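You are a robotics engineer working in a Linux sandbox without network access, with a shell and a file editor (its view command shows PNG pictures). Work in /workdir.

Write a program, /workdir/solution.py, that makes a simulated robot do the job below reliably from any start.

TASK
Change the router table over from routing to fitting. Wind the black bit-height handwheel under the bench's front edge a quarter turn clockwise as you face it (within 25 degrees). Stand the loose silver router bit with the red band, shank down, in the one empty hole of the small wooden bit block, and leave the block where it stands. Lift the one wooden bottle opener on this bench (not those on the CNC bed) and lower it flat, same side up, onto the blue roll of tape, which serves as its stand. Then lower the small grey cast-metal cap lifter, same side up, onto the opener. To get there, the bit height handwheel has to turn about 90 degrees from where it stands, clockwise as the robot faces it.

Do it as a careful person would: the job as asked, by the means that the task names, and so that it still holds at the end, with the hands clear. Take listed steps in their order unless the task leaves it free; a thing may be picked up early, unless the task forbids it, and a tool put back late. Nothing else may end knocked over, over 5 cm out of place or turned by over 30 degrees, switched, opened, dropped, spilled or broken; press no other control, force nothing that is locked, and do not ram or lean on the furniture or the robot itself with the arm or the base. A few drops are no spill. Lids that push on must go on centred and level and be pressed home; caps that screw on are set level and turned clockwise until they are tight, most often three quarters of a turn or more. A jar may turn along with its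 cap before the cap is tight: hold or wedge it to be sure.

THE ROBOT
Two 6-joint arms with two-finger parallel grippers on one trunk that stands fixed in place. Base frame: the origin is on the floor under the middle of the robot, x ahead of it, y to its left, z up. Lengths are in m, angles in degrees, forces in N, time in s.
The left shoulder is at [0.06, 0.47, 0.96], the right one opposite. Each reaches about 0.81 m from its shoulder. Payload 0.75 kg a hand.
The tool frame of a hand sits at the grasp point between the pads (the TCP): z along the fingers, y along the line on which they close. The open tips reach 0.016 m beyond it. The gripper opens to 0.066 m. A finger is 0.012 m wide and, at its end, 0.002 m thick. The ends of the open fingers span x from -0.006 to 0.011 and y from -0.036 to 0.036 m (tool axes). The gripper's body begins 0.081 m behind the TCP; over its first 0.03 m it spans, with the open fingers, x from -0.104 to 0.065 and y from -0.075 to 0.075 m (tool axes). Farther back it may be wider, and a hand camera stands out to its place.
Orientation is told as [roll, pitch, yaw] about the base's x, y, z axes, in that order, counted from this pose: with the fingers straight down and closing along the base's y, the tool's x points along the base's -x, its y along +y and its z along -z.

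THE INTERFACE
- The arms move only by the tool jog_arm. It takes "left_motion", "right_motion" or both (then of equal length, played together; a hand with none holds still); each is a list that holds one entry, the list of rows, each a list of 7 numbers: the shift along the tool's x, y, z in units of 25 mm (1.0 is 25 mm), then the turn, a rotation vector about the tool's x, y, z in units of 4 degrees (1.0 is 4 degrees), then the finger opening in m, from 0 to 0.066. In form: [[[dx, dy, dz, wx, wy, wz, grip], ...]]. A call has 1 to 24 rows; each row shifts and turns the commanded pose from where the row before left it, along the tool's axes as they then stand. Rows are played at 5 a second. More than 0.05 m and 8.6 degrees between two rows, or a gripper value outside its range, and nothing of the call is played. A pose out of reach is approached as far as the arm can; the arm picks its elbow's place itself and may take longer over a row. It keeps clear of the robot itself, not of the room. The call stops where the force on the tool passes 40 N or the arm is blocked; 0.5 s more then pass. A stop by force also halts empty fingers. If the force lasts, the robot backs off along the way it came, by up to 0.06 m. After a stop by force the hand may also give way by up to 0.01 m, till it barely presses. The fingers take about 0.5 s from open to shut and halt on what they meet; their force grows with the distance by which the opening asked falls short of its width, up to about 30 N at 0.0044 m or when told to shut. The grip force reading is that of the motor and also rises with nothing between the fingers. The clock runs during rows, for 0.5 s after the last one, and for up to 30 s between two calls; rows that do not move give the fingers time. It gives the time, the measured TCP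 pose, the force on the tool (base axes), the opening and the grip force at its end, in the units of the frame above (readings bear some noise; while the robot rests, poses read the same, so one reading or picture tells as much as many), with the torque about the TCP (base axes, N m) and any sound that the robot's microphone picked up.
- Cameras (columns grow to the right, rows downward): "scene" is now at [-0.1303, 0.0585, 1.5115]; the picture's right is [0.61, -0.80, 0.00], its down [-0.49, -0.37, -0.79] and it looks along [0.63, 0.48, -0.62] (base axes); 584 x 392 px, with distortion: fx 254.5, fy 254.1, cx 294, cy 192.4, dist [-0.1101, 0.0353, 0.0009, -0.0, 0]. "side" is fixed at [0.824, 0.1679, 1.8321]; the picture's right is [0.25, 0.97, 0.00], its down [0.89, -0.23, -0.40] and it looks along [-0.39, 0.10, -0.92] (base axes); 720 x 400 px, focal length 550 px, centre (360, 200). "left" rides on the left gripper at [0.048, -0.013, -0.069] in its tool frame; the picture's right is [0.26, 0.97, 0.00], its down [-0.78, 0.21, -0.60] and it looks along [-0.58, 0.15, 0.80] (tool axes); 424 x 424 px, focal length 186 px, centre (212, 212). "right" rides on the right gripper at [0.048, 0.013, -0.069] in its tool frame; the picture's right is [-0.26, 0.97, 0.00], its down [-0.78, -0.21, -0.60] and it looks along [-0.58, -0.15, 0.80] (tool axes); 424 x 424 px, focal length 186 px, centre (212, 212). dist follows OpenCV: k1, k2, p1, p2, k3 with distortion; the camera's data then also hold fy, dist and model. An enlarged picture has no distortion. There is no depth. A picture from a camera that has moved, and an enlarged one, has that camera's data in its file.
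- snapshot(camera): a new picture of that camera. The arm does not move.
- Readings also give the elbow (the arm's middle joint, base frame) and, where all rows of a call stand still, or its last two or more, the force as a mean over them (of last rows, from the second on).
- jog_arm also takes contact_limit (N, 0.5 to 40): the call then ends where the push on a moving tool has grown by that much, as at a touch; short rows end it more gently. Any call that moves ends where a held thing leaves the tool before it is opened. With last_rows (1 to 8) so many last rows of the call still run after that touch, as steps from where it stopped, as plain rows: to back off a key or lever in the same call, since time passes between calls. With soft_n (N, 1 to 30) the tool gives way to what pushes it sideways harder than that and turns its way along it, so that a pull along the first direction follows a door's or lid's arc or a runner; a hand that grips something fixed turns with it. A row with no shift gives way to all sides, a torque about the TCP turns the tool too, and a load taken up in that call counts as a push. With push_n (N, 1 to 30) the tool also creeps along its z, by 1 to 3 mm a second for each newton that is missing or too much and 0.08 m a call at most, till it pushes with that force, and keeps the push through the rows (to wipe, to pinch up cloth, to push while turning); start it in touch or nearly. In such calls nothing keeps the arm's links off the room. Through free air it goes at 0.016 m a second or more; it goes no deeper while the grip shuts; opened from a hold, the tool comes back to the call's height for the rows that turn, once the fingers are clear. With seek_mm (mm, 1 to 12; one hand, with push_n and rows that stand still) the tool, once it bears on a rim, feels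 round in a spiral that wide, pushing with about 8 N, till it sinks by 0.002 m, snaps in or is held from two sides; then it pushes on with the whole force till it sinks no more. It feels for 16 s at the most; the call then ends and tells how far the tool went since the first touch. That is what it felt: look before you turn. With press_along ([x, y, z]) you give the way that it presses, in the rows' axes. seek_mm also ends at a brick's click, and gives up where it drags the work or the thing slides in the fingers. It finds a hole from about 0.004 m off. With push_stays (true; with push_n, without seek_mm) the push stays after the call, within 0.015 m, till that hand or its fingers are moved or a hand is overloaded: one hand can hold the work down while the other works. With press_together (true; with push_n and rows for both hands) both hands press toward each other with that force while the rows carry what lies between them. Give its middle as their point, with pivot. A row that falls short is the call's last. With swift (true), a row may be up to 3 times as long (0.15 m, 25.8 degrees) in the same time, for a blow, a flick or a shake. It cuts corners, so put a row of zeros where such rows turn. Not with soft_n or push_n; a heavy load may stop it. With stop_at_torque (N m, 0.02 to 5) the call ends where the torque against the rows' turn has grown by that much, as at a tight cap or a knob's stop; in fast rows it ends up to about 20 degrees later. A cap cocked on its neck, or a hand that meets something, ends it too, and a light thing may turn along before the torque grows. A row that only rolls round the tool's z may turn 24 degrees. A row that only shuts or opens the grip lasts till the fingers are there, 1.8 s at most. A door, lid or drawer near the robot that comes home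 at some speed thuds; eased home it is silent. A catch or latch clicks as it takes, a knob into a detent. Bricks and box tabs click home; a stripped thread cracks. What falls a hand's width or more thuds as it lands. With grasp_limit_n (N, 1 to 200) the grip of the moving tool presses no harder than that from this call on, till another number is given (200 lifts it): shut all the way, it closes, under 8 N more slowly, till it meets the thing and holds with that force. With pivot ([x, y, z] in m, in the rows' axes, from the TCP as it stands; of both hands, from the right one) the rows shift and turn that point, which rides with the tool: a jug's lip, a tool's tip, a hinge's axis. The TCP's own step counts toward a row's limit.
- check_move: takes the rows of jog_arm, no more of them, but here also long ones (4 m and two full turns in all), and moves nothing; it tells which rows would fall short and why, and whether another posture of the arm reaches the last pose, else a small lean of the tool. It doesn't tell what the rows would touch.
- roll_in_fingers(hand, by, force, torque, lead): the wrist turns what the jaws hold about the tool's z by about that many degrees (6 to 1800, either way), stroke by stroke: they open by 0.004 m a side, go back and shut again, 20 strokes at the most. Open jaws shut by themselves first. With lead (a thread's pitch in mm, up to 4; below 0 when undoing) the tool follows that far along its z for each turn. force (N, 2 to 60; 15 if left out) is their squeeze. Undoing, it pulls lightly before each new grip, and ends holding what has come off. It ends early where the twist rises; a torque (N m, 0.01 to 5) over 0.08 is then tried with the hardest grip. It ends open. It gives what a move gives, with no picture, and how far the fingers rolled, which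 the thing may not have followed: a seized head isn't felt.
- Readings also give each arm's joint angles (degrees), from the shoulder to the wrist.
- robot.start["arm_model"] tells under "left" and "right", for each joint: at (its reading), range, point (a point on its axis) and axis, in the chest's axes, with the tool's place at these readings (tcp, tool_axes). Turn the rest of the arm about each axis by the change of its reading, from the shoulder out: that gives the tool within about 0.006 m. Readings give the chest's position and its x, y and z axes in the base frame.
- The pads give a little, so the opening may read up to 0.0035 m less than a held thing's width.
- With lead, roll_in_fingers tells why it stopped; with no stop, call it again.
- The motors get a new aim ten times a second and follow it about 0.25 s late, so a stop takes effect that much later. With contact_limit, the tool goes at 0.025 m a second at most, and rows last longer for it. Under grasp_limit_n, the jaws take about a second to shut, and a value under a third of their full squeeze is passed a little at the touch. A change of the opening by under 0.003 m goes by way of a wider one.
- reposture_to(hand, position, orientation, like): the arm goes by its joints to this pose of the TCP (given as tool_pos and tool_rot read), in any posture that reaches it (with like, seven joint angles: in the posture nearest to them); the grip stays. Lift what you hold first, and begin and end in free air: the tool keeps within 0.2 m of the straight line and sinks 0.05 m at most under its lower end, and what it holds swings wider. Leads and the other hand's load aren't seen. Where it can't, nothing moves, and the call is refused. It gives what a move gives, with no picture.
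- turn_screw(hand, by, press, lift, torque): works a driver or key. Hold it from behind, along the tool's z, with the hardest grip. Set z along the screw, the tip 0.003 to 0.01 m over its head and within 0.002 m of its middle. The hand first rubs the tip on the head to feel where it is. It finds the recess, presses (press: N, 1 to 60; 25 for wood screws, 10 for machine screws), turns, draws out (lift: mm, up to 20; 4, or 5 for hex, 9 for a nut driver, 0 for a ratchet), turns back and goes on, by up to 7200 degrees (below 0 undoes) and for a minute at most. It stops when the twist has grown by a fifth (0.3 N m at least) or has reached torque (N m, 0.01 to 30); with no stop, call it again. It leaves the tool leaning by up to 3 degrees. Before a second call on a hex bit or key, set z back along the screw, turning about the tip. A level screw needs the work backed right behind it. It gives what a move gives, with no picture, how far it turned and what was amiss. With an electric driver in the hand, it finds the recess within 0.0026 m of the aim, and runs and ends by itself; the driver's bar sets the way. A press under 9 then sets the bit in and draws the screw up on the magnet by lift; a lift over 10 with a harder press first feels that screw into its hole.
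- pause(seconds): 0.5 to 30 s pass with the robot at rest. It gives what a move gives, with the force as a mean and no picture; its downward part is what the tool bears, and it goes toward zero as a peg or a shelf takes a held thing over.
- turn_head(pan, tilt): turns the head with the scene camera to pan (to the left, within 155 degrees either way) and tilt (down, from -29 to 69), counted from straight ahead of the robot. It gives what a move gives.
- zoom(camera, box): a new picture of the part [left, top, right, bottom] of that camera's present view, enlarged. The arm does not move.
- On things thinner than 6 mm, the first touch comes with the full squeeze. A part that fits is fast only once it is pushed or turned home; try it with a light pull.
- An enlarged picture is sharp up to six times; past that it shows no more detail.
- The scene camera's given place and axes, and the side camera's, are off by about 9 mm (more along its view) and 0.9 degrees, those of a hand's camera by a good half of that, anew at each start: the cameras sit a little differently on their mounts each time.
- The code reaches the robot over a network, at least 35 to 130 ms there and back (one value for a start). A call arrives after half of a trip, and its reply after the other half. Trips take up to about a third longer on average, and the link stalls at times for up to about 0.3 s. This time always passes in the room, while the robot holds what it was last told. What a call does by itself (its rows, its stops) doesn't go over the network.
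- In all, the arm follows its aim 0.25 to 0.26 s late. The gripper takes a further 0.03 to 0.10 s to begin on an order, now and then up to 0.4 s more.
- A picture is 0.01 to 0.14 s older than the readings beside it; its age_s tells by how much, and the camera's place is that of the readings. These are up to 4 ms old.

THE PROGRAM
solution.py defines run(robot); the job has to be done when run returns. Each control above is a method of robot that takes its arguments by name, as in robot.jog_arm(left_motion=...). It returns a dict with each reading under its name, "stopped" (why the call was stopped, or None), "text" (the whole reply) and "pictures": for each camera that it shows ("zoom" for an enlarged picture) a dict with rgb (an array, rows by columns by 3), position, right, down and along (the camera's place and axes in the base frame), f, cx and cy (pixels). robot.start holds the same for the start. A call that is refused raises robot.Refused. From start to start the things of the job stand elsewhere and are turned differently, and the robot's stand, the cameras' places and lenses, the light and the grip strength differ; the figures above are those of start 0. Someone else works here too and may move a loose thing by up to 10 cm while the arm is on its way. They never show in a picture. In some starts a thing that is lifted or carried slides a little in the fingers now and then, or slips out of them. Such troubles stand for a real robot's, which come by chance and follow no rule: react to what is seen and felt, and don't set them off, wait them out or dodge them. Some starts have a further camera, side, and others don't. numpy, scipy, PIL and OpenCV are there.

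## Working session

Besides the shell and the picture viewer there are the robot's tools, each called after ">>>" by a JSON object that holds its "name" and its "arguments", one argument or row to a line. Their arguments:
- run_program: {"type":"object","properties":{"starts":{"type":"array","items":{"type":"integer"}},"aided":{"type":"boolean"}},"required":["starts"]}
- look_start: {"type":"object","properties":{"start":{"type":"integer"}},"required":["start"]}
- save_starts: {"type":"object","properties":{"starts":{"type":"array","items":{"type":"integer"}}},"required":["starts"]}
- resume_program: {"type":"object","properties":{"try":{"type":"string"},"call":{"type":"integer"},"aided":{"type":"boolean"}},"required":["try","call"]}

Start 0 reads:
time_s: 0.0
left_tool_pos: [0.3182, 0.3908, 1.1198]
left_tool_rot: [0.1, 0.5, -0.1]
left_ft_force: [-0.9, -0.1, 0.2]
left_moment: [-0.02, -0.07, -0.02]
left_grip_width: 0.0659
left_grasp_force: 0.0
left_joint angles: [16.9, -15.6, 0.0, 95.1, 0.1, 101.0, 16.8]
left_elbow: [0.0378, 0.477, 1.2649]
right_tool_pos: [0.2903, 0.0133, 1.0248]
right_tool_rot: [-0.3, 0.1, 0.0]
right_ft_force: [1.5, 2.1, 1.5]
right_moment: [-0.04, 0.05, 0.0]
right_grip_width: 0.0659
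right_grasp_force: 0.0
right_joint angles: [64.5, 43.3, 0.0, 29.8, 0.0, 107.2, 64.4]
right_elbow: [0.1669, -0.2449, 1.1369]
chest position: [0.0001, 0.0001, 0.96]
chest axes: [[1.0, -0.0002, 0.0], [0.0002, 1.0, 0.0], [0.0, 0.0, 1.0]]
head pan, tilt: [37.3, 38.0]
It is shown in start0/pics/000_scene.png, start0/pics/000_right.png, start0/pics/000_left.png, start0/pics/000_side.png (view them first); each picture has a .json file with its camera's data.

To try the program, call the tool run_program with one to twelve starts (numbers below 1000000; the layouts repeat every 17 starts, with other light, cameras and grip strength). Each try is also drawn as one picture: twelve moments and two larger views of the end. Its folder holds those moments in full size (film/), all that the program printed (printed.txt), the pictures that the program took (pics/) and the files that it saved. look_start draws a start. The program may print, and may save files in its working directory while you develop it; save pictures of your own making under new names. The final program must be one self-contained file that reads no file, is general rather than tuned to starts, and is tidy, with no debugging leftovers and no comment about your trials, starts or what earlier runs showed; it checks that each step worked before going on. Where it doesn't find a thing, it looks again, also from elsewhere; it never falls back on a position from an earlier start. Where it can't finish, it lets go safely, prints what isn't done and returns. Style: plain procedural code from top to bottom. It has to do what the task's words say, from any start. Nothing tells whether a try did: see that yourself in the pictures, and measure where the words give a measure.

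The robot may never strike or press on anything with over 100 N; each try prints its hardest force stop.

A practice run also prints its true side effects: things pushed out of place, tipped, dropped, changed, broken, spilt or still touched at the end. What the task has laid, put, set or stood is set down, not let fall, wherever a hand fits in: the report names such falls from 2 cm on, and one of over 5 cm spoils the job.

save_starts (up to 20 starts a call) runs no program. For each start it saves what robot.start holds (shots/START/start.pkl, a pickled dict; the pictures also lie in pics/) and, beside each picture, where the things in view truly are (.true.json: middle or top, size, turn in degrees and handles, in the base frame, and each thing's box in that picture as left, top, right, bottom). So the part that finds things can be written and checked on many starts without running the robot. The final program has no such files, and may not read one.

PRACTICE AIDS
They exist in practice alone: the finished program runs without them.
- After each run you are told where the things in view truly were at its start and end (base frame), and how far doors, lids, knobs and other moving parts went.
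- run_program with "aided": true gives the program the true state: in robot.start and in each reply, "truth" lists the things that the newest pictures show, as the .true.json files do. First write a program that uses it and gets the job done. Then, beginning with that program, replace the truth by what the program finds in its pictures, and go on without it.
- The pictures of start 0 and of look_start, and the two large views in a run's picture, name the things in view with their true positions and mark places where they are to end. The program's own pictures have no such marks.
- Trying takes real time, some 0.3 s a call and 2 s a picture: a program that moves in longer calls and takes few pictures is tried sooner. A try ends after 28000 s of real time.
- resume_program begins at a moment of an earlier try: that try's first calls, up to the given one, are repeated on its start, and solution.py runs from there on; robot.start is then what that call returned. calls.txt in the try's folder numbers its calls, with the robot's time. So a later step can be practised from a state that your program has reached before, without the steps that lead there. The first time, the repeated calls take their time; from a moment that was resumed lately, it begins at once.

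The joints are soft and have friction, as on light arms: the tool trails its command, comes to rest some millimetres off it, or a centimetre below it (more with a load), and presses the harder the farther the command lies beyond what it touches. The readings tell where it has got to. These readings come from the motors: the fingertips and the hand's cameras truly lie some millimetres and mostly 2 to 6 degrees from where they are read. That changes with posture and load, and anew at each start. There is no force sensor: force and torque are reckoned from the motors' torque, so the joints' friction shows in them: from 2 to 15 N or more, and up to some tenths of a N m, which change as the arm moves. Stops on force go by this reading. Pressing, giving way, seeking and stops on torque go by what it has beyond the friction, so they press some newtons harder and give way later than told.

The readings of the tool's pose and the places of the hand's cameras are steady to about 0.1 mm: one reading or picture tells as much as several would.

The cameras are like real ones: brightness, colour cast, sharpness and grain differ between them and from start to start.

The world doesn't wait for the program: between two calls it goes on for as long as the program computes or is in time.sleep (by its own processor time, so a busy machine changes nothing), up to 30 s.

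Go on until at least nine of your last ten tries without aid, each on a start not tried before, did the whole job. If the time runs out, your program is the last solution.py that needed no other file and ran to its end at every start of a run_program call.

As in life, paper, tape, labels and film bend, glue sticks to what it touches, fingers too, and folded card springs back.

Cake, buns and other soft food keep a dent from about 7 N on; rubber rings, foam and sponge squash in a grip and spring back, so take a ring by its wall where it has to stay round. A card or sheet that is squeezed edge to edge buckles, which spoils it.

```bash
cd /workdir; ls -laR . | head -50; nproc; free -g; python3 -c "import cv2, numpy, scipy; print(cv2.__version__, numpy.__version__, scipy.__version__)"; for f in start0/pics/*.json; do echo $f; cat $f; echo; done
```

```text
.:
total 16
drwxr-xr-x  4 agent agent 4096 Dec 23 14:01 .
drwxr-xr-x 22 root  root  4096 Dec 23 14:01 ..
drwxr-xr-x  2 agent agent 4096 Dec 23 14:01 pics
drwxr-xr-x  3 agent agent 4096 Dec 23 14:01 start0

./pics:
total 8
drwxr-xr-x 2 agent agent 4096 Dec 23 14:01 .
drwxr-xr-x 4 agent agent 4096 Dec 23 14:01 ..

./start0:
total 12
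drwxr-xr-x 3 agent agent 4096 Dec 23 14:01 .
drwxr-xr-x 4 agent agent 4096 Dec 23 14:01 ..
drwxr-xr-x 2 agent agent 4096 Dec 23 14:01 pics

./start0/pics:
total 1136
drwxr-xr-x 2 agent agent   4096 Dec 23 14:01 .
drwxr-xr-x 3 agent agent   4096 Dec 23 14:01 ..
-rw-r--r-- 1 agent agent    197 Jan  1  1970 000_left.json
-rw-r--r-- 1 agent agent 272577 Jan  1  1970 000_left.png
-rw-r--r-- 1 agent agent    200 Jan  1  1970 000_right.json
-rw-r--r-- 1 agent agent 212221 Jan  1  1970 000_right.png
-rw-r--r-- 1 agent agent    274 Jan  1  1970 000_scene.json
-rw-r--r-- 1 agent agent 314702 Jan  1  1970 000_scene.png
-rw-r--r-- 1 agent agent    194 Jan  1  1970 000_side.json
-rw-r--r-- 1 agent agent 332411 Jan  1  1970 000_side.png
2
               total        used        free      shared  buff/cache   available
Mem:               3           0           3           0           0           3
Swap:              0           0           0
4.12.0 2.3.5 1.16.1
start0/pics/000_left.json
{"position": [0.2701, 0.3791, 1.1895], "right": [-0.2538, 0.9672, 0.0014], "down": [0.7811, 0.204, 0.5901], "along": [0.5706, 0.1509, -0.8073], "f": 186.3, "cx": 212.0, "cy": 212.0, "age_s": 0.079}
start0/pics/000_right.json
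{"position": [0.2436, 0.0259, 1.0936], "right": [0.2559, 0.9666, -0.0063], "down": [0.7768, -0.2018, 0.5965], "along": [0.5754, -0.1575, -0.8025], "f": 186.3, "cx": 212.0, "cy": 212.0, "age_s": 0.098}
start0/pics/000_scene.json
{"position": [-0.1303, 0.0585, 1.5115], "right": [0.606, -0.7955, 0.0], "down": [-0.4894, -0.3729, -0.7883], "along": [0.6271, 0.4777, -0.6153], "f": 254.5, "cx": 294.0, "cy": 192.4, "fy": 254.1, "dist": [-0.1101, 0.0353, 0.0009, -0.0, 0], "model": "radial", "age_s": 0.087}
start0/pics/000_side.json
{"position": [0.824, 0.1679, 1.8321], "right": [0.25, 0.9683, 0.0], "down": [0.8873, -0.2291, -0.4003], "along": [-0.3876, 0.1001, -0.9164], "f": 549.5, "cx": 360.0, "cy": 200.0, "age_s": 0.106}
```

View /workdir/start0/pics/000_scene.png

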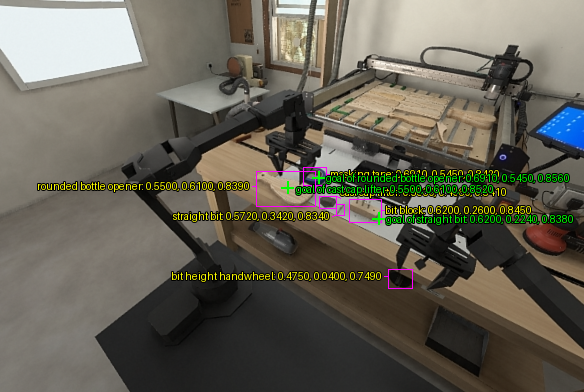

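View /workdir/start0/pics/000_right.png

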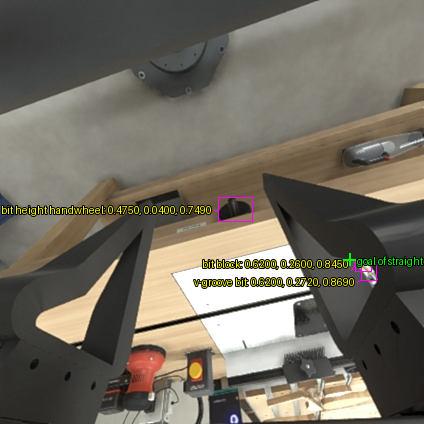

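View /workdir/start0/pics/000_left.png

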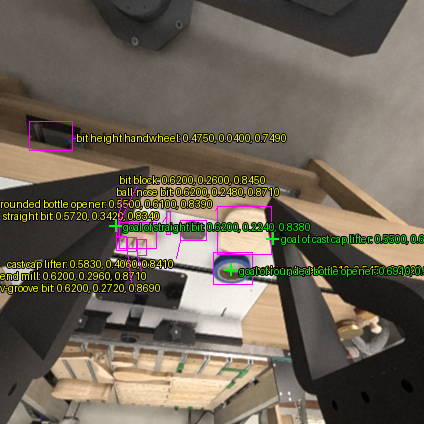

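View /workdir/start0/pics/000_side.png

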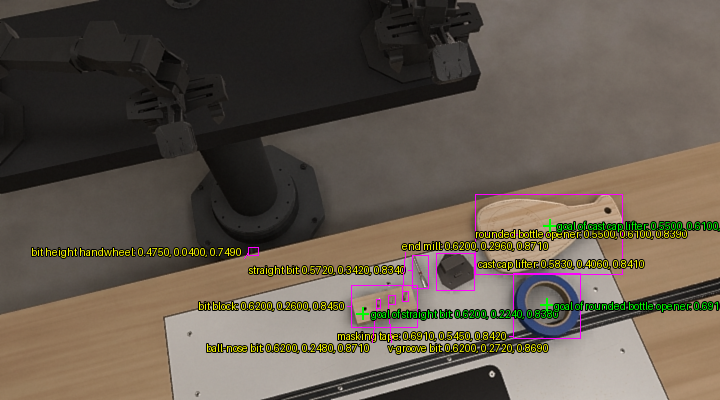

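>>> {"name": "save_starts", "arguments": {
  "starts": [0,1,2,3,4,5,6,7,8,9,10,11,12,13,14,15,16,17,18,19]
}}

```text
shots/0: start.pkl, pics/000_scene.true.json, pics/000_right.true.json, pics/000_left.true.json, pics/000_side.true.json
shots/1: start.pkl, pics/000_scene.true.json, pics/000_right.true.json, pics/000_left.true.json, pics/000_side.true.json
shots/2: start.pkl, pics/000_scene.true.json, pics/000_right.true.json, pics/000_left.true.json, pics/000_side.true.json
shots/3: start.pkl, pics/000_scene.true.json, pics/000_right.true.json, pics/000_left.true.json, pics/000_side.true.json
shots/4: start.pkl, pics/000_scene.true.json, pics/000_right.true.json, pics/000_left.true.json, pics/000_side.true.json
shots/5: start.pkl, pics/000_scene.true.json, pics/000_right.true.json, pics/000_left.true.json, pics/000_side.true.json
shots/6: start.pkl, pics/000_scene.true.json, pics/000_right.true.json, pics/000_left.true.json, pics/000_side.true.json
shots/7: start.pkl, pics/000_scene.true.json, pics/000_right.true.json, pics/000_left.true.json, pics/000_side.true.json
shots/8: start.pkl, pics/000_scene.true.json, pics/000_right.true.json, pics/000_left.true.json, pics/000_side.true.json
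shots/9: start.pkl, pics/000_scene.true.json, pics/000_right.true.json, pics/000_left.true.json, pics/000_side.true.json
shots/10: start.pkl, pics/000_scene.true.json, pics/000_right.true.json, pics/000_left.true.json, pics/000_side.true.json
shots/11: start.pkl, pics/000_scene.true.json, pics/000_right.true.json, pics/000_left.true.json, pics/000_side.true.json
shots/12: start.pkl, pics/000_scene.true.json, pics/000_right.true.json, pics/000_left.true.json, pics/000_side.true.json
shots/13: start.pkl, pics/000_scene.true.json, pics/000_right.true.json, pics/000_left.true.json, pics/000_side.true.json
shots/14: start.pkl, pics/000_scene.true.json, pics/000_right.true.json, pics/000_left.true.json, pics/000_side.true.json
shots/15: start.pkl, pics/000_scene.true.json, pics/000_right.true.json, pics/000_left.true.json, pics/000_side.true.json
shots/16: start.pkl, pics/000_scene.true.json, pics/000_right.true.json, pics/000_left.true.json, pics/000_side.true.json
shots/17: start.pkl, pics/000_scene.true.json, pics/000_right.true.json, pics/000_left.true.json, pics/000_side.true.json
shots/18: start.pkl, pics/000_scene.true.json, pics/000_right.true.json, pics/000_left.true.json, pics/000_side.true.json
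shots/19: start.pkl, pics/000_scene.true.json, pics/000_right.true.json, pics/000_left.true.json, pics/000_side.true.json
```

```bash
cd /workdir; ls shots/0 shots/0/pics; cat shots/0/pics/000_side.true.json; echo; python3 -c "
import pickle
s=pickle.load(open('shots/0/start.pkl','rb'))
for k,v in s.items():
    if k=='pictures':
        for c,p in v.items(): print(c,{a:(b if a!='rgb' else b.shape) for a,b in p.items()})
    else: print(repr(k),':',v)
"
```

```text
shots/0:
pics
start.pkl

shots/0/pics:
000_left.json
000_left.png
000_left.true.json
000_right.json
000_right.png
000_right.true.json
000_scene.json
000_scene.png
000_scene.true.json
000_side.json
000_side.png
000_side.true.json
{"time_s": 0.0, "things": [{"name": "bit height handwheel", "centre": [0.475, 0.04, 0.749], "handles": [[0.446, 0.04, 0.773]], "moves": "turns", "axis": [1.0, 0.0, 0.0], "pivot": [0.486, 0.04, 0.745], "now": -0.0, "shut_open": [0.0, 360.0], "box": [248, 247, 258, 255]}, {"name": "straight bit", "centre": [0.572, 0.342, 0.834], "size": [0.01, 0.01, 0.064], "yaw": 90.0, "tilt": 88, "foot_top_z": [0.827, 0.842], "box": [412, 255, 428, 288]}, {"name": "fourth bit hole", "top": [0.62, 0.224, 0.838], "size": [0.008, 0.008], "yaw": 0.0}, {"name": "rounded bottle opener", "centre": [0.55, 0.61, 0.839], "size": [0.28, 0.146, 0.019], "yaw": -90.0, "tilt": 0, "foot_top_z": [0.83, 0.849], "box": [475, 194, 622, 274]}, {"name": "masking tape", "centre": [0.691, 0.545, 0.842], "size": [0.112, 0.112, 0.025], "yaw": -90.0, "tilt": 0, "foot_top_z": [0.83, 0.855], "box": [513, 273, 580, 338]}, {"name": "cast cap lifter", "centre": [0.583, 0.406, 0.841], "size": [0.068, 0.066, 0.023], "yaw": 103.0, "tilt": 0, "foot_top_z": [0.83, 0.853], "box": [436, 253, 474, 290]}, {"name": "end mill", "centre": [0.62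, 0.296, 0.871], "size": [0.006, 0.006, 0.066], "yaw": 0.0, "tilt": 0, "foot_top_z": [0.838, 0.904], "box": [402, 291, 408, 301]}, {"name": "v-groove bit", "centre": [0.62, 0.272, 0.869], "size": [0.013, 0.013, 0.063], "yaw": 0.0, "tilt": 0, "foot_top_z": [0.838, 0.901], "box": [388, 295, 395, 304]}, {"name": "ball-nose bit", "centre": [0.62, 0.248, 0.871], "size": [0.006, 0.006, 0.066], "yaw": 0.0, "tilt": 0, "foot_top_z": [0.838, 0.904], "box": [376, 299, 380, 308]}, {"name": "bit block", "centre": [0.62, 0.26, 0.845], "size": [0.11, 0.044, 0.03], "yaw": -90.0, "tilt": 0, "foot_top_z": [0.83, 0.86], "box": [351, 285, 417, 327]}]}
'stopped' : None
'text' : time_s: 0.0
left_tool_pos: [0.3182, 0.3908, 1.1198]
left_tool_rot: [0.1, 0.5, -0.1]
left_ft_force: [-0.9, -0.1, 0.2]
left_moment: [-0.02, -0.07, -0.02]
left_grip_width: 0.0659
left_grasp_force: 0.0
left_joint angles: [16.9, -15.6, 0.0, 95.1, 0.1, 101.0, 16.8]
left_elbow: [0.0378, 0.477, 1.2649]
right_tool_pos: [0.2903, 0.0133, 1.0248]
right_tool_rot: [-0.3, 0.1, 0.0]
right_ft_force: [1.5, 2.1, 1.5]
right_moment: [-0.04, 0.05, 0.0]
right_grip_width: 0.0659
right_grasp_force: 0.0
right_joint angles: [64.5, 43.3, 0.0, 29.8, 0.0, 107.2, 64.4]
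right_elbow: [0.1669, -0.2449, 1.1369]
chest position: [0.0001, 0.0001, 0.96]
chest axes: [[1.0, -0.0002, 0.0], [0.0002, 1.0, 0.0], [0.0, 0.0, 1.0]]
head pan, tilt: [37.3, 38.0]
'time_s' : 0.0
'left_tool_pos' : [0.3182, 0.3908, 1.1198]
'left_tool_rot' : [0.1, 0.5, -0.1]
'left_ft_force' : [-0.9, -0.1, 0.2]
'left_moment' : [-0.02, -0.07, -0.02]
'left_grip_width' : 0.0659
'left_grasp_force' : 0.0
'left_joint angles' : [16.9, -15.6, 0.0, 95.1, 0.1, 101.0, 16.8]
'left_elbow' : [0.0378, 0.477, 1.2649]
'right_tool_pos' : [0.2903, 0.0133, 1.0248]
'right_tool_rot' : [-0.3, 0.1, 0.0]
'right_ft_force' : [1.5, 2.1, 1.5]
'right_moment' : [-0.04, 0.05, 0.0]
'right_grip_width' : 0.0659
'right_grasp_force' : 0.0
'right_joint angles' : [64.5, 43.3, 0.0, 29.8, 0.0, 107.2, 64.4]
'right_elbow' : [0.1669, -0.2449, 1.1369]
'chest position' : [0.0001, 0.0001, 0.96]
'chest axes' : [[1.0, -0.0002, 0.0], [0.0002, 1.0, 0.0], [0.0, 0.0, 1.0]]
'head pan, tilt' : [37.3, 38.0]
scene {'position': array([-0.1303,  0.0585,  1.5115]), 'right': array([ 0.606 , -0.7955,  0.    ]), 'down': array([-0.4894, -0.3729, -0.7883]), 'along': array([ 0.6271,  0.4777, -0.6153]), 'f': 254.5, 'cx': 294.0, 'cy': 192.4, 'fy': 254.1, 'dist': array([-0.1101,  0.0353,  0.0009, -0.    ,  0.    ]), 'model': 'radial', 'age_s': 0.087, 'rgb': (392, 584, 3)}
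right {'position': array([0.2436, 0.0259, 1.0936]), 'right': array([ 0.2559,  0.9666, -0.0063]), 'down': array([ 0.7768, -0.2018,  0.5965]), 'along': array([ 0.5754, -0.1575, -0.8025]), 'f': 186.3, 'cx': 212.0, 'cy': 212.0, 'age_s': 0.098, 'rgb': (424, 424, 3)}
left {'position': array([0.2701, 0.3791, 1.1895]), 'right': array([-0.2538,  0.9672,  0.0014]), 'down': array([0.7811, 0.204 , 0.5901]), 'along': array([ 0.5706,  0.1509, -0.8073]), 'f': 186.3, 'cx': 212.0, 'cy': 212.0, 'age_s': 0.079, 'rgb': (424, 424, 3)}
side {'position': array([0.824 , 0.1679, 1.8321]), 'right': array([0.25  , 0.9683, 0.    ]), 'down': array([ 0.8873, -0.2291, -0.4003]), 'along': array([-0.3876,  0.1001, -0.9164]), 'f': 549.5, 'cx': 360.0, 'cy': 200.0, 'age_s': 0.106, 'rgb': (400, 720, 3)}
'arm_model' : {'left': {'at': [16.95, -15.59, 0.0, 95.13, 0.09, 100.98, 16.83], 'range': [[-175.0, 175.0], [-104.0, 70.0], [0.0, 0.0], [2.0, 178.0], [-175.0, 175.0], [-105.0, 126.0], [-175.0, 175.0]], 'point': [[0.06, 0.47, -0.048], [0.06, 0.47, 0.0], [0.06, 0.47, 0.0], [0.0377, 0.4768, 0.305], [0.2259, 0.4195, 0.3413], [0.3199, 0.3908, 0.3595], [0.319, 0.3909, 0.2547]], 'axis': [[0.0, 0.0, -1.0], [0.2915, 0.9566, 0.0], [0.0, 0.0, 0.0], [0.2915, 0.9566, 0.0], [-0.9407, 0.2866, -0.1816], [0.2918, 0.9565, -0.0016], [0.009, -0.0011, 1.0]], 'slides': [False, False, False, False, False, False, False], 'tcp': [0.3182, 0.391, 0.1597], 'tool_axes': [[-1.0, 0.0016, 0.0082], [0.0016, 1.0, 0.0011], [-0.0082, 0.0011, -1.0]]}, 'right': {'at': [64.53, 43.35, 0.0, 29.76, 0.02, 107.18, 64.44], 'range': [[-175.0, 175.0], [-104.0, 70.0], [0.0, 0.0], [2.0, 178.0], [-175.0, 175.0], [-105.0, 126.0], [-175.0, 175.0]], 'point': [[0.06, -0.47, -0.0481], [0.06, -0.47, 0.0], [0.06, -0.47, 0.0], [0.1672, -0.245, 0.1773], [0.2495, -0.0722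, 0.2354], [0.2907, 0.0142, 0.2644], [0.2904, 0.0137, 0.1597]], 'axis': [[0.0, 0.0, 1.0], [-0.9028, 0.4301, 0.0], [0.0, 0.0, 0.0], [-0.9028, 0.4301, 0.0], [0.4115, 0.8639, 0.2905], [-0.9028, 0.43, 0.0004], [-0.0026, -0.0045, -1.0]], 'slides': [False, False, False, False, False, False, False], 'tcp': [0.2902, 0.0133, 0.0647], 'tool_axes': [[-1.0, -0.0009, 0.0018], [-0.0009, 1.0, -0.0045], [-0.0018, -0.0045, -1.0]]}}
```

```bash
cd /workdir; cat > truthlib.py <<'E'
import json,glob,pickle,numpy as np
def truth(s):
    T={}
    for f in sorted(glob.glob(f'/workdir/shots/{s}/pics/*.true.json')):
        for t in json.load(open(f))['things']:
            T.setdefault(t['name'],t)
    return T
def start(s): return pickle.load(open(f'/workdir/shots/{s}/start.pkl','rb'))
E
python3 -c "
from truthlib import *
for s in range(20):
    T=truth(s); S=start(s)
    print('---',s,list(S['pictures']),S['left_tool_pos'],S['right_tool_pos'],S['head pan, tilt'],S['chest position'],S['pictures']['scene']['position'], S['pictures']['scene']['f'], S['pictures']['left']['f'])
    for n,t in T.items():
        if n in('end mill','v-groove bit','ball-nose bit'): continue
        print('  ',n[:12],*[t[k] for k in t if k not in('name','box','moves','shut_open','tilt')])
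"
```

```text
--- 0 ['scene', 'right', 'left', 'side'] [0.3182, 0.3908, 1.1198] [0.2903, 0.0133, 1.0248] [37.3, 38.0] [0.0001, 0.0001, 0.96] [-0.1303  0.0585  1.5115] 254.5 186.3
   bit height h [0.475, 0.04, 0.749] [[0.446, 0.04, 0.773]] [1.0, 0.0, 0.0] [0.486, 0.04, 0.745] -0.0
   straight bit [0.572, 0.342, 0.834] [0.01, 0.01, 0.064] 90.0 [0.827, 0.842]
   fourth bit h [0.62, 0.224, 0.838] [0.008, 0.008] 0.0
   rounded bott [0.55, 0.61, 0.839] [0.28, 0.146, 0.019] -90.0 [0.83, 0.849]
   masking tape [0.691, 0.545, 0.842] [0.112, 0.112, 0.025] -90.0 [0.83, 0.855]
   cast cap lif [0.583, 0.406, 0.841] [0.068, 0.066, 0.023] 103.0 [0.83, 0.853]
   bit block [0.62, 0.26, 0.845] [0.11, 0.044, 0.03] -90.0 [0.83, 0.86]
--- 1 ['scene', 'right', 'left', 'side'] [0.2928, 0.2005, 1.1415] [0.3469, -0.0714, 1.0223] [6.5, 37.7] [0.0, -0.0, 0.9599] [-0.111  0.011  1.512] 282.9 186.3
   bit height h [0.475, -0.16, 0.749] [[0.446, -0.16, 0.773]] [1.0, 0.0, 0.0] [0.486, -0.16, 0.745] -0.0
   straight bit [0.572, 0.143, 0.834] [0.01, 0.01, 0.064] 90.0 [0.827, 0.842]
   fourth bit h [0.62, 0.024, 0.838] [0.008, 0.008] 0.0
   rounded bott [0.55, 0.41, 0.839] [0.28, 0.146, 0.019] -90.0 [0.83, 0.849]
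   masking tape [0.691, 0.345, 0.842] [0.112, 0.112, 0.025] -90.0 [0.83, 0.855]
   cast cap lif [0.669, 0.175, 0.841] [0.068, 0.066, 0.023] -30.0 [0.83, 0.853]
   bit block [0.62, 0.06, 0.845] [0.11, 0.044, 0.03] -90.0 [0.83, 0.86]
--- 2 ['scene', 'right', 'left', 'side'] [0.269, 0.1079, 1.0747] [0.3179, -0.1562, 1.0252] [12.7, 54.1] [-0.0, -0.0001, 0.96] [-0.1285  0.0177  1.4864] 269.9 186.3
   bit height h [0.425, -0.31, 0.749] [[0.396, -0.31, 0.773]] [1.0, 0.0, 0.0] [0.436, -0.31, 0.745] -0.0
   straight bit [0.522, -0.008, 0.834] [0.01, 0.01, 0.064] 90.0 [0.827, 0.842]
   fourth bit h [0.57, -0.126, 0.838] [0.008, 0.008] 0.0
   rounded bott [0.486, 0.281, 0.839] [0.28, 0.146, 0.019] 85.0 [0.83, 0.849]
   masking tape [0.641, 0.19, 0.842] [0.112, 0.112, 0.025] 3.0 [0.83, 0.855]
   cast cap lif [0.517, 0.082, 0.841] [0.068, 0.066, 0.023] 169.0 [0.83, 0.853]
   bit block [0.57, -0.09, 0.845] [0.11, 0.044, 0.03] -90.0 [0.83, 0.86]
--- 3 ['scene', 'right', 'left', 'side'] [0.3206, 0.1505, 1.0238] [0.3288, -0.1311, 1.0238] [11.5, 58.7] [-0.0, 0.0, 0.9602] [-0.1338  0.0149  1.4801] 335.6 186.3
   bit height h [0.325, -0.31, 0.749] [[0.296, -0.31, 0.773]] [1.0, 0.0, 0.0] [0.336, -0.31, 0.745] -0.0
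   straight bit [0.422, -0.007, 0.834] [0.01, 0.01, 0.064] 90.0 [0.827, 0.842]
   fourth bit h [0.47, -0.126, 0.838] [0.008, 0.008] 0.0
   rounded bott [0.4, 0.26, 0.839] [0.28, 0.146, 0.019] -90.0 [0.83, 0.849]
   masking tape [0.56, 0.295, 0.842] [0.112, 0.112, 0.025] 101.0 [0.83, 0.855]
   cast cap lif [0.472, 0.062, 0.841] [0.068, 0.066, 0.023] -110.0 [0.83, 0.853]
   bit block [0.47, -0.09, 0.845] [0.11, 0.044, 0.03] -90.0 [0.83, 0.86]
   round-over b [0.725, -0.07, 0.826] [0.0, 0.0, 1.0] [0.725, -0.07, 0.83] 0.0
--- 4 ['scene', 'right', 'left', 'side'] [0.3094, 0.1731, 1.0919] [0.3408, -0.0953, 1.0228] [6.1, 41.3] [-0.0, -0.0, 0.9599] [-0.1138  0.01    1.5059] 307.7 186.3
   bit height h [0.425, -0.21, 0.749] [[0.396, -0.21, 0.773]] [1.0, 0.0, 0.0] [0.436, -0.21, 0.745] -0.0
   straight bit [0.522, 0.093, 0.834] [0.01, 0.01, 0.064] 90.0 [0.827, 0.842]
   fourth bit h [0.57, -0.026, 0.838] [0.008, 0.008] 0.0
   rounded bott [0.5, 0.36, 0.839] [0.28, 0.146, 0.019] -90.0 [0.83, 0.849]
   masking tape [0.661, 0.271, 0.842] [0.112, 0.112, 0.025] -92.0 [0.83, 0.855]
   cast cap lif [0.628, 0.157, 0.841] [0.068, 0.066, 0.023] 175.0 [0.83, 0.853]
   bit block [0.57, 0.01, 0.845] [0.11, 0.044, 0.03] -90.0 [0.83, 0.86]
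--- 5 ['scene', 'right', 'left', 'side'] [0.3237, 0.1447, 1.0243] [0.2659, -0.116, 1.0791] [4.6, 51.0] [-0.0001, -0.0, 0.96] [-0.1232  0.0067  1.4909] 338.6 186.3
   bit height h [0.325, -0.31, 0.749] [[0.296, -0.31, 0.773]] [1.0, 0.0, 0.0] [0.336, -0.31, 0.745] -0.0
   straight bit [0.422, -0.007, 0.834] [0.01, 0.01, 0.064] 90.0 [0.827, 0.842]
   fourth bit h [0.47, -0.126, 0.838] [0.008, 0.008] 0.0
   rounded bott [0.381, 0.306, 0.839] [0.28, 0.146, 0.019] -90.0 [0.83, 0.849]
   masking tape [0.558, 0.22, 0.842] [0.112, 0.112, 0.025] 171.0 [0.83, 0.855]
   cast cap lif [0.376, 0.059, 0.841] [0.068, 0.066, 0.023] 176.0 [0.83, 0.853]
   bit block [0.47, -0.09, 0.845] [0.11, 0.044, 0.03] -90.0 [0.83, 0.86]
--- 6 ['scene', 'right', 'left', 'side'] [0.3287, 0.2589, 1.1107] [0.2868, -0.0448, 1.0557] [14.6, 44.8] [-0.0001, -0.0001, 0.96] [-0.1193  0.0229  1.5004] 278.6 186.3
   bit height h [0.325, -0.21, 0.749] [[0.296, -0.21, 0.773]] [1.0, 0.0, 0.0] [0.336, -0.21, 0.745] -0.0
   straight bit [0.422, 0.093, 0.834] [0.01, 0.01, 0.064] 90.0 [0.827, 0.842]
   fourth bit h [0.47, -0.026, 0.838] [0.008, 0.008] 0.0
   rounded bott [0.4, 0.36, 0.839] [0.28, 0.146, 0.019] -90.0 [0.83, 0.849]
   masking tape [0.541, 0.295, 0.842] [0.112, 0.112, 0.025] -90.0 [0.83, 0.855]
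   cast cap lif [0.541, 0.154, 0.841] [0.068, 0.066, 0.023] 29.0 [0.83, 0.853]
   bit block [0.47, 0.01, 0.845] [0.11, 0.044, 0.03] -90.0 [0.83, 0.86]
--- 7 ['scene', 'right', 'left', 'side'] [0.309, 0.2829, 1.1016] [0.3519, -0.0397, 1.0226] [23.3, 61.3] [-0.0, 0.0001, 0.96] [-0.1415  0.0283  1.4769] 252.1 186.3
   bit height h [0.325, -0.21, 0.749] [[0.296, -0.21, 0.773]] [1.0, 0.0, 0.0] [0.336, -0.21, 0.745] -0.0
   straight bit [0.422, 0.093, 0.834] [0.01, 0.01, 0.064] 90.0 [0.827, 0.842]
   fourth bit h [0.47, -0.026, 0.838] [0.008, 0.008] 0.0
   rounded bott [0.4, 0.36, 0.839] [0.28, 0.146, 0.019] -90.0 [0.83, 0.849]
   masking tape [0.559, 0.342, 0.842] [0.112, 0.112, 0.025] 9.0 [0.83, 0.855]
   cast cap lif [0.54, 0.173, 0.841] [0.068, 0.066, 0.023] -57.0 [0.83, 0.853]
   bit block [0.47, 0.01, 0.845] [0.11, 0.044, 0.03] -90.0 [0.83, 0.86]
   round-over b [0.725, 0.03, 0.826] [0.0, 0.0, 1.0] [0.725, 0.03, 0.83] 0.0
--- 8 ['scene', 'right', 'left', 'side'] [0.4082, 0.3678, 1.0789] [0.3536, -0.0236, 1.022] [7.1, 54.4] [0.0, -0.0, 0.9603] [-0.1275  0.0099  1.486 ] 335.2 186.3
   bit height h [0.425, -0.21, 0.749] [[0.396, -0.21, 0.773]] [1.0, 0.0, 0.0] [0.436, -0.21, 0.745] -0.0
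   straight bit [0.522, 0.092, 0.834] [0.01, 0.01, 0.064] 90.0 [0.827, 0.842]
   fourth bit h [0.57, -0.026, 0.838] [0.008, 0.008] 0.0
   rounded bott [0.526, 0.472, 0.839] [0.28, 0.146, 0.019] -178.0 [0.83, 0.849]
   masking tape [0.641, 0.295, 0.842] [0.112, 0.112, 0.025] -90.0 [0.83, 0.855]
   cast cap lif [0.539, 0.16, 0.841] [0.068, 0.066, 0.023] -98.0 [0.83, 0.853]
   bit block [0.57, 0.01, 0.845] [0.11, 0.044, 0.03] -90.0 [0.83, 0.86]
--- 9 ['scene', 'right', 'left', 'side'] [0.3963, 0.4704, 1.0723] [0.3017, -0.4387, 1.076] [-21.8, 47.2] [-0.0, 0.0002, 0.9601] [-0.1252 -0.0327  1.4966] 325.6 186.3
   bit height h [0.525, -0.81, 0.749] [[0.496, -0.81, 0.773]] [1.0, 0.0, 0.0] [0.536, -0.81, 0.745] -0.0
   straight bit [0.622, -0.508, 0.834] [0.01, 0.01, 0.064] 90.0 [0.827, 0.842]
   fourth bit h [0.67, -0.626, 0.838] [0.008, 0.008] 0.0
   rounded bott [0.671, -0.15, 0.839] [0.28, 0.146, 0.019] 2.0 [0.83, 0.849]
   masking tape [0.62, -0.303, 0.842] [0.112, 0.112, 0.025] 6.0 [0.83, 0.855]
   cast cap lif [0.734, -0.433, 0.841] [0.068, 0.066, 0.023] 103.0 [0.83, 0.853]
--- 10 ['scene', 'right', 'left', 'side'] [0.3294, 0.1297, 1.0242] [0.3318, -0.123, 1.0247] [0.3, 46.2] [-0.0, -0.0, 0.9601] [-1.1780e-01  6.0000e-04  1.4982e+00] 327.7 186.3
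   bit height h [0.425, -0.31, 0.749] [[0.396, -0.31, 0.773]] [1.0, 0.0, 0.0] [0.436, -0.31, 0.745] -0.0
   straight bit [0.522, -0.007, 0.834] [0.01, 0.01, 0.064] 90.0 [0.827, 0.842]
   fourth bit h [0.57, -0.126, 0.838] [0.008, 0.008] 0.0
   rounded bott [0.47, 0.268, 0.839] [0.28, 0.146, 0.019] 93.0 [0.83, 0.849]
   masking tape [0.649, 0.288, 0.842] [0.112, 0.112, 0.025] 53.0 [0.83, 0.855]
   cast cap lif [0.614, 0.09, 0.841] [0.068, 0.066, 0.023] -174.0 [0.83, 0.853]
   bit block [0.57, -0.09, 0.845] [0.11, 0.044, 0.03] -90.0 [0.83, 0.86]
--- 11 ['scene', 'right', 'left', 'side'] [0.3325, 0.4503, 1.1213] [0.2896, 0.0097, 1.0218] [21.2, 42.8] [0.0001, 0.0, 0.9603] [-0.1208  0.0335  1.5034] 246.3 186.3
   bit height h [0.525, -0.01, 0.749] [[0.496, -0.01, 0.773]] [1.0, 0.0, 0.0] [0.536, -0.01, 0.745] -0.0
   straight bit [0.622, 0.292, 0.834] [0.01, 0.01, 0.064] 90.0 [0.827, 0.842]
   fourth bit h [0.67, 0.174, 0.838] [0.008, 0.008] 0.0
   rounded bott [0.564, 0.569, 0.839] [0.28, 0.146, 0.019] 89.0 [0.83, 0.849]
   masking tape [0.737, 0.564, 0.842] [0.112, 0.112, 0.025] 10.0 [0.83, 0.855]
   cast cap lif [0.645, 0.365, 0.841] [0.068, 0.066, 0.023] -160.0 [0.83, 0.853]
--- 12 ['scene', 'right', 'left', 'side'] [0.317, 0.158, 1.0502] [0.27, -0.1061, 1.0779] [14.4, 49.1] [-0.0001, -0.0001, 0.96] [-0.1235  0.0214  1.4937] 270.7 186.3
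   bit height h [0.425, -0.31, 0.749] [[0.396, -0.31, 0.773]] [1.0, 0.0, 0.0] [0.436, -0.31, 0.745] -0.0
   straight bit [0.522, -0.007, 0.834] [0.01, 0.01, 0.064] 90.0 [0.827, 0.842]
   fourth bit h [0.57, -0.126, 0.838] [0.008, 0.008] 0.0
   rounded bott [0.5, 0.26, 0.839] [0.28, 0.146, 0.019] -90.0 [0.83, 0.849]
   masking tape [0.641, 0.195, 0.842] [0.112, 0.112, 0.025] -90.0 [0.83, 0.855]
   cast cap lif [0.613, 0.052, 0.841] [0.068, 0.066, 0.023] -3.0 [0.83, 0.853]
   bit block [0.57, -0.09, 0.845] [0.11, 0.044, 0.03] -90.0 [0.83, 0.86]
--- 13 ['scene', 'right', 'left', 'side'] [0.2897, 0.0062, 1.0213] [0.3163, -0.3421, 1.1171] [-13.4, 56.6] [-0.0001, 0.0002, 0.9599] [-0.1317 -0.0181  1.4829] 258.2 186.3
   bit height h [0.325, -0.51, 0.749] [[0.296, -0.51, 0.773]] [1.0, 0.0, 0.0] [0.336, -0.51, 0.745] -0.0
   straight bit [0.422, -0.207, 0.834] [0.01, 0.01, 0.064] 90.0 [0.827, 0.842]
   fourth bit h [0.47, -0.326, 0.838] [0.008, 0.008] 0.0
   rounded bott [0.425, 0.187, 0.839] [0.28, 0.146, 0.019] 179.0 [0.83, 0.849]
   masking tape [0.541, -0.005, 0.842] [0.112, 0.112, 0.025] -90.0 [0.83, 0.855]
   cast cap lif [0.516, -0.146, 0.841] [0.068, 0.066, 0.023] -171.0 [0.83, 0.853]
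   bit block [0.47, -0.29, 0.845] [0.11, 0.044, 0.03] -90.0 [0.83, 0.86]
--- 14 ['scene', 'right', 'left', 'side'] [0.3131, 0.1662, 1.086] [0.2841, -0.059, 1.0617] [14.9, 51.3] [0.0001, 0.0, 0.9598] [-0.1261  0.0215  1.4904] 333.8 186.3
   bit height h [0.375, -0.26, 0.749] [[0.346, -0.26, 0.773]] [1.0, 0.0, 0.0] [0.386, -0.26, 0.745] -0.0
   straight bit [0.472, 0.043, 0.834] [0.01, 0.01, 0.064] 90.0 [0.827, 0.842]
   fourth bit h [0.52, -0.076, 0.838] [0.008, 0.008] 0.0
   rounded bott [0.442, 0.338, 0.839] [0.28, 0.146, 0.019] -89.0 [0.83, 0.849]
   masking tape [0.591, 0.245, 0.842] [0.112, 0.112, 0.025] -90.0 [0.83, 0.855]
   cast cap lif [0.586, 0.096, 0.841] [0.068, 0.066, 0.023] 69.0 [0.83, 0.853]
   bit block [0.52, -0.04, 0.845] [0.11, 0.044, 0.03] -90.0 [0.83, 0.86]
--- 15 ['scene', 'right', 'left', 'side'] [0.3474, 0.2338, 1.0707] [0.2799, -0.0768, 1.0831] [-0.1, 40.7] [0.0003, -0.0001, 0.9601] [-1.128e-01 -2.000e-04  1.507e+00] 246.3 186.3
   bit height h [0.425, -0.21, 0.749] [[0.396, -0.21, 0.773]] [1.0, 0.0, 0.0] [0.436, -0.21, 0.745] -0.0
   straight bit [0.522, 0.092, 0.834] [0.01, 0.01, 0.064] 90.0 [0.827, 0.842]
   fourth bit h [0.57, -0.026, 0.838] [0.008, 0.008] 0.0
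   rounded bott [0.5, 0.36, 0.839] [0.28, 0.146, 0.019] -90.0 [0.83, 0.849]
   masking tape [0.659, 0.325, 0.842] [0.112, 0.112, 0.025] -83.0 [0.83, 0.855]
   cast cap lif [0.552, 0.161, 0.841] [0.068, 0.066, 0.023] 94.0 [0.83, 0.853]
   bit block [0.57, 0.01, 0.845] [0.11, 0.044, 0.03] -90.0 [0.83, 0.86]
--- 16 ['scene', 'right', 'left', 'side'] [0.3104, 0.1712, 1.1068] [0.3489, -0.0589, 1.0225] [1.5, 50.9] [0.0002, -0.0001, 0.9601] [-0.1228  0.0023  1.491 ] 265.2 186.3
   bit height h [0.275, -0.26, 0.749] [[0.246, -0.26, 0.773]] [1.0, 0.0, 0.0] [0.286, -0.26, 0.745] -0.0
   straight bit [0.372, 0.043, 0.834] [0.01, 0.01, 0.064] 90.0 [0.827, 0.842]
   fourth bit h [0.42, -0.076, 0.838] [0.008, 0.008] 0.0
   rounded bott [0.35, 0.31, 0.839] [0.28, 0.146, 0.019] -90.0 [0.83, 0.849]
   masking tape [0.491, 0.245, 0.842] [0.112, 0.112, 0.025] -90.0 [0.83, 0.855]
   cast cap lif [0.375, 0.114, 0.841] [0.068, 0.066, 0.023] 179.0 [0.83, 0.853]
   bit block [0.42, -0.04, 0.845] [0.11, 0.044, 0.03] -90.0 [0.83, 0.86]
   round-over b [0.675, -0.02, 0.826] [0.0, 0.0, 1.0] [0.675, -0.02, 0.83] 0.0
   infeed feath [0.766, -0.17, 0.918] [[0.764, -0.17, 0.918]] [-1.0, 0.0, 0.0] [0.782, -0.17, 0.918] 0.0
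--- 17 ['scene', 'right', 'left', 'side'] [0.2875, 0.4228, 1.1422] [0.396, -0.4705, 1.0366] [12.9, 45.8] [0.0001, -0.0001, 0.96] [-0.1196  0.0199  1.4988] 335.9 186.3
   bit height h [0.475, 0.04, 0.749] [[0.446, 0.04, 0.773]] [1.0, 0.0, 0.0] [0.486, 0.04, 0.745] -0.0
   straight bit [0.572, 0.343, 0.834] [0.01, 0.01, 0.064] 90.0 [0.827, 0.842]
   fourth bit h [0.62, 0.224, 0.838] [0.008, 0.008] 0.0
   rounded bott [0.55, 0.61, 0.839] [0.28, 0.146, 0.019] -90.0 [0.83, 0.849]
   masking tape [0.691, 0.545, 0.842] [0.112, 0.112, 0.025] -90.0 [0.83, 0.855]
   cast cap lif [0.583, 0.406, 0.841] [0.068, 0.066, 0.023] 103.0 [0.83, 0.853]
--- 18 ['scene', 'right', 'left', 'side'] [0.2971, 0.1944, 1.1007] [0.3499, -0.0536, 1.0221] [17.2, 40.1] [-0.0002, 0.0, 0.9599] [-0.1165  0.028   1.5079] 260.0 186.3
   bit height h [0.475, -0.16, 0.749] [[0.446, -0.16, 0.773]] [1.0, 0.0, 0.0] [0.486, -0.16, 0.745] -0.0
   straight bit [0.572, 0.142, 0.834] [0.01, 0.01, 0.064] 90.0 [0.827, 0.842]
   fourth bit h [0.62, 0.024, 0.838] [0.008, 0.008] 0.0
   rounded bott [0.55, 0.41, 0.839] [0.28, 0.146, 0.019] -90.0 [0.83, 0.849]
   masking tape [0.691, 0.345, 0.842] [0.112, 0.112, 0.025] -90.0 [0.83, 0.855]
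   cast cap lif [0.669, 0.174, 0.841] [0.068, 0.066, 0.023] -30.0 [0.83, 0.853]
   bit block [0.62, 0.06, 0.845] [0.11, 0.044, 0.03] -90.0 [0.83, 0.86]
--- 19 ['scene', 'right', 'left', 'side'] [0.3905, 0.2149, 1.024] [0.3399, -0.0996, 1.0234] [-1.7, 57.0] [0.0, -0.0001, 0.9599] [-0.13   -0.0024  1.4825] 301.1 186.3
   bit height h [0.425, -0.31, 0.749] [[0.396, -0.31, 0.773]] [1.0, 0.0, 0.0] [0.436, -0.31, 0.745] -0.0
   straight bit [0.522, -0.007, 0.834] [0.01, 0.01, 0.064] 90.0 [0.827, 0.842]
   fourth bit h [0.57, -0.126, 0.838] [0.008, 0.008] 0.0
   rounded bott [0.486, 0.281, 0.839] [0.28, 0.146, 0.019] 85.0 [0.83, 0.849]
   masking tape [0.641, 0.19, 0.842] [0.112, 0.112, 0.025] 3.0 [0.83, 0.855]
   cast cap lif [0.517, 0.082, 0.841] [0.068, 0.066, 0.023] 169.0 [0.83, 0.853]
   bit block [0.57, -0.09, 0.845] [0.11, 0.044, 0.03] -90.0 [0.83, 0.86]
```

```bash
cd /workdir; mkdir -p v; python3 -c "
from truthlib import *
import cv2
ims=[start(s)['pictures']['side']['rgb'] for s in range(9)]
cv2.imwrite('v/a.png',np.vstack([np.hstack(ims[i*3:i*3+3]) for i in range(3)])[:,:,::-1])
ims=[start(s)['pictures']['scene']['rgb'] for s in range(9)]
cv2.imwrite('v/b.png',np.vstack([np.hstack(ims[i*3:i*3+3]) for i in range(3)])[:,:,::-1])
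"
```

```text
(no output)
```

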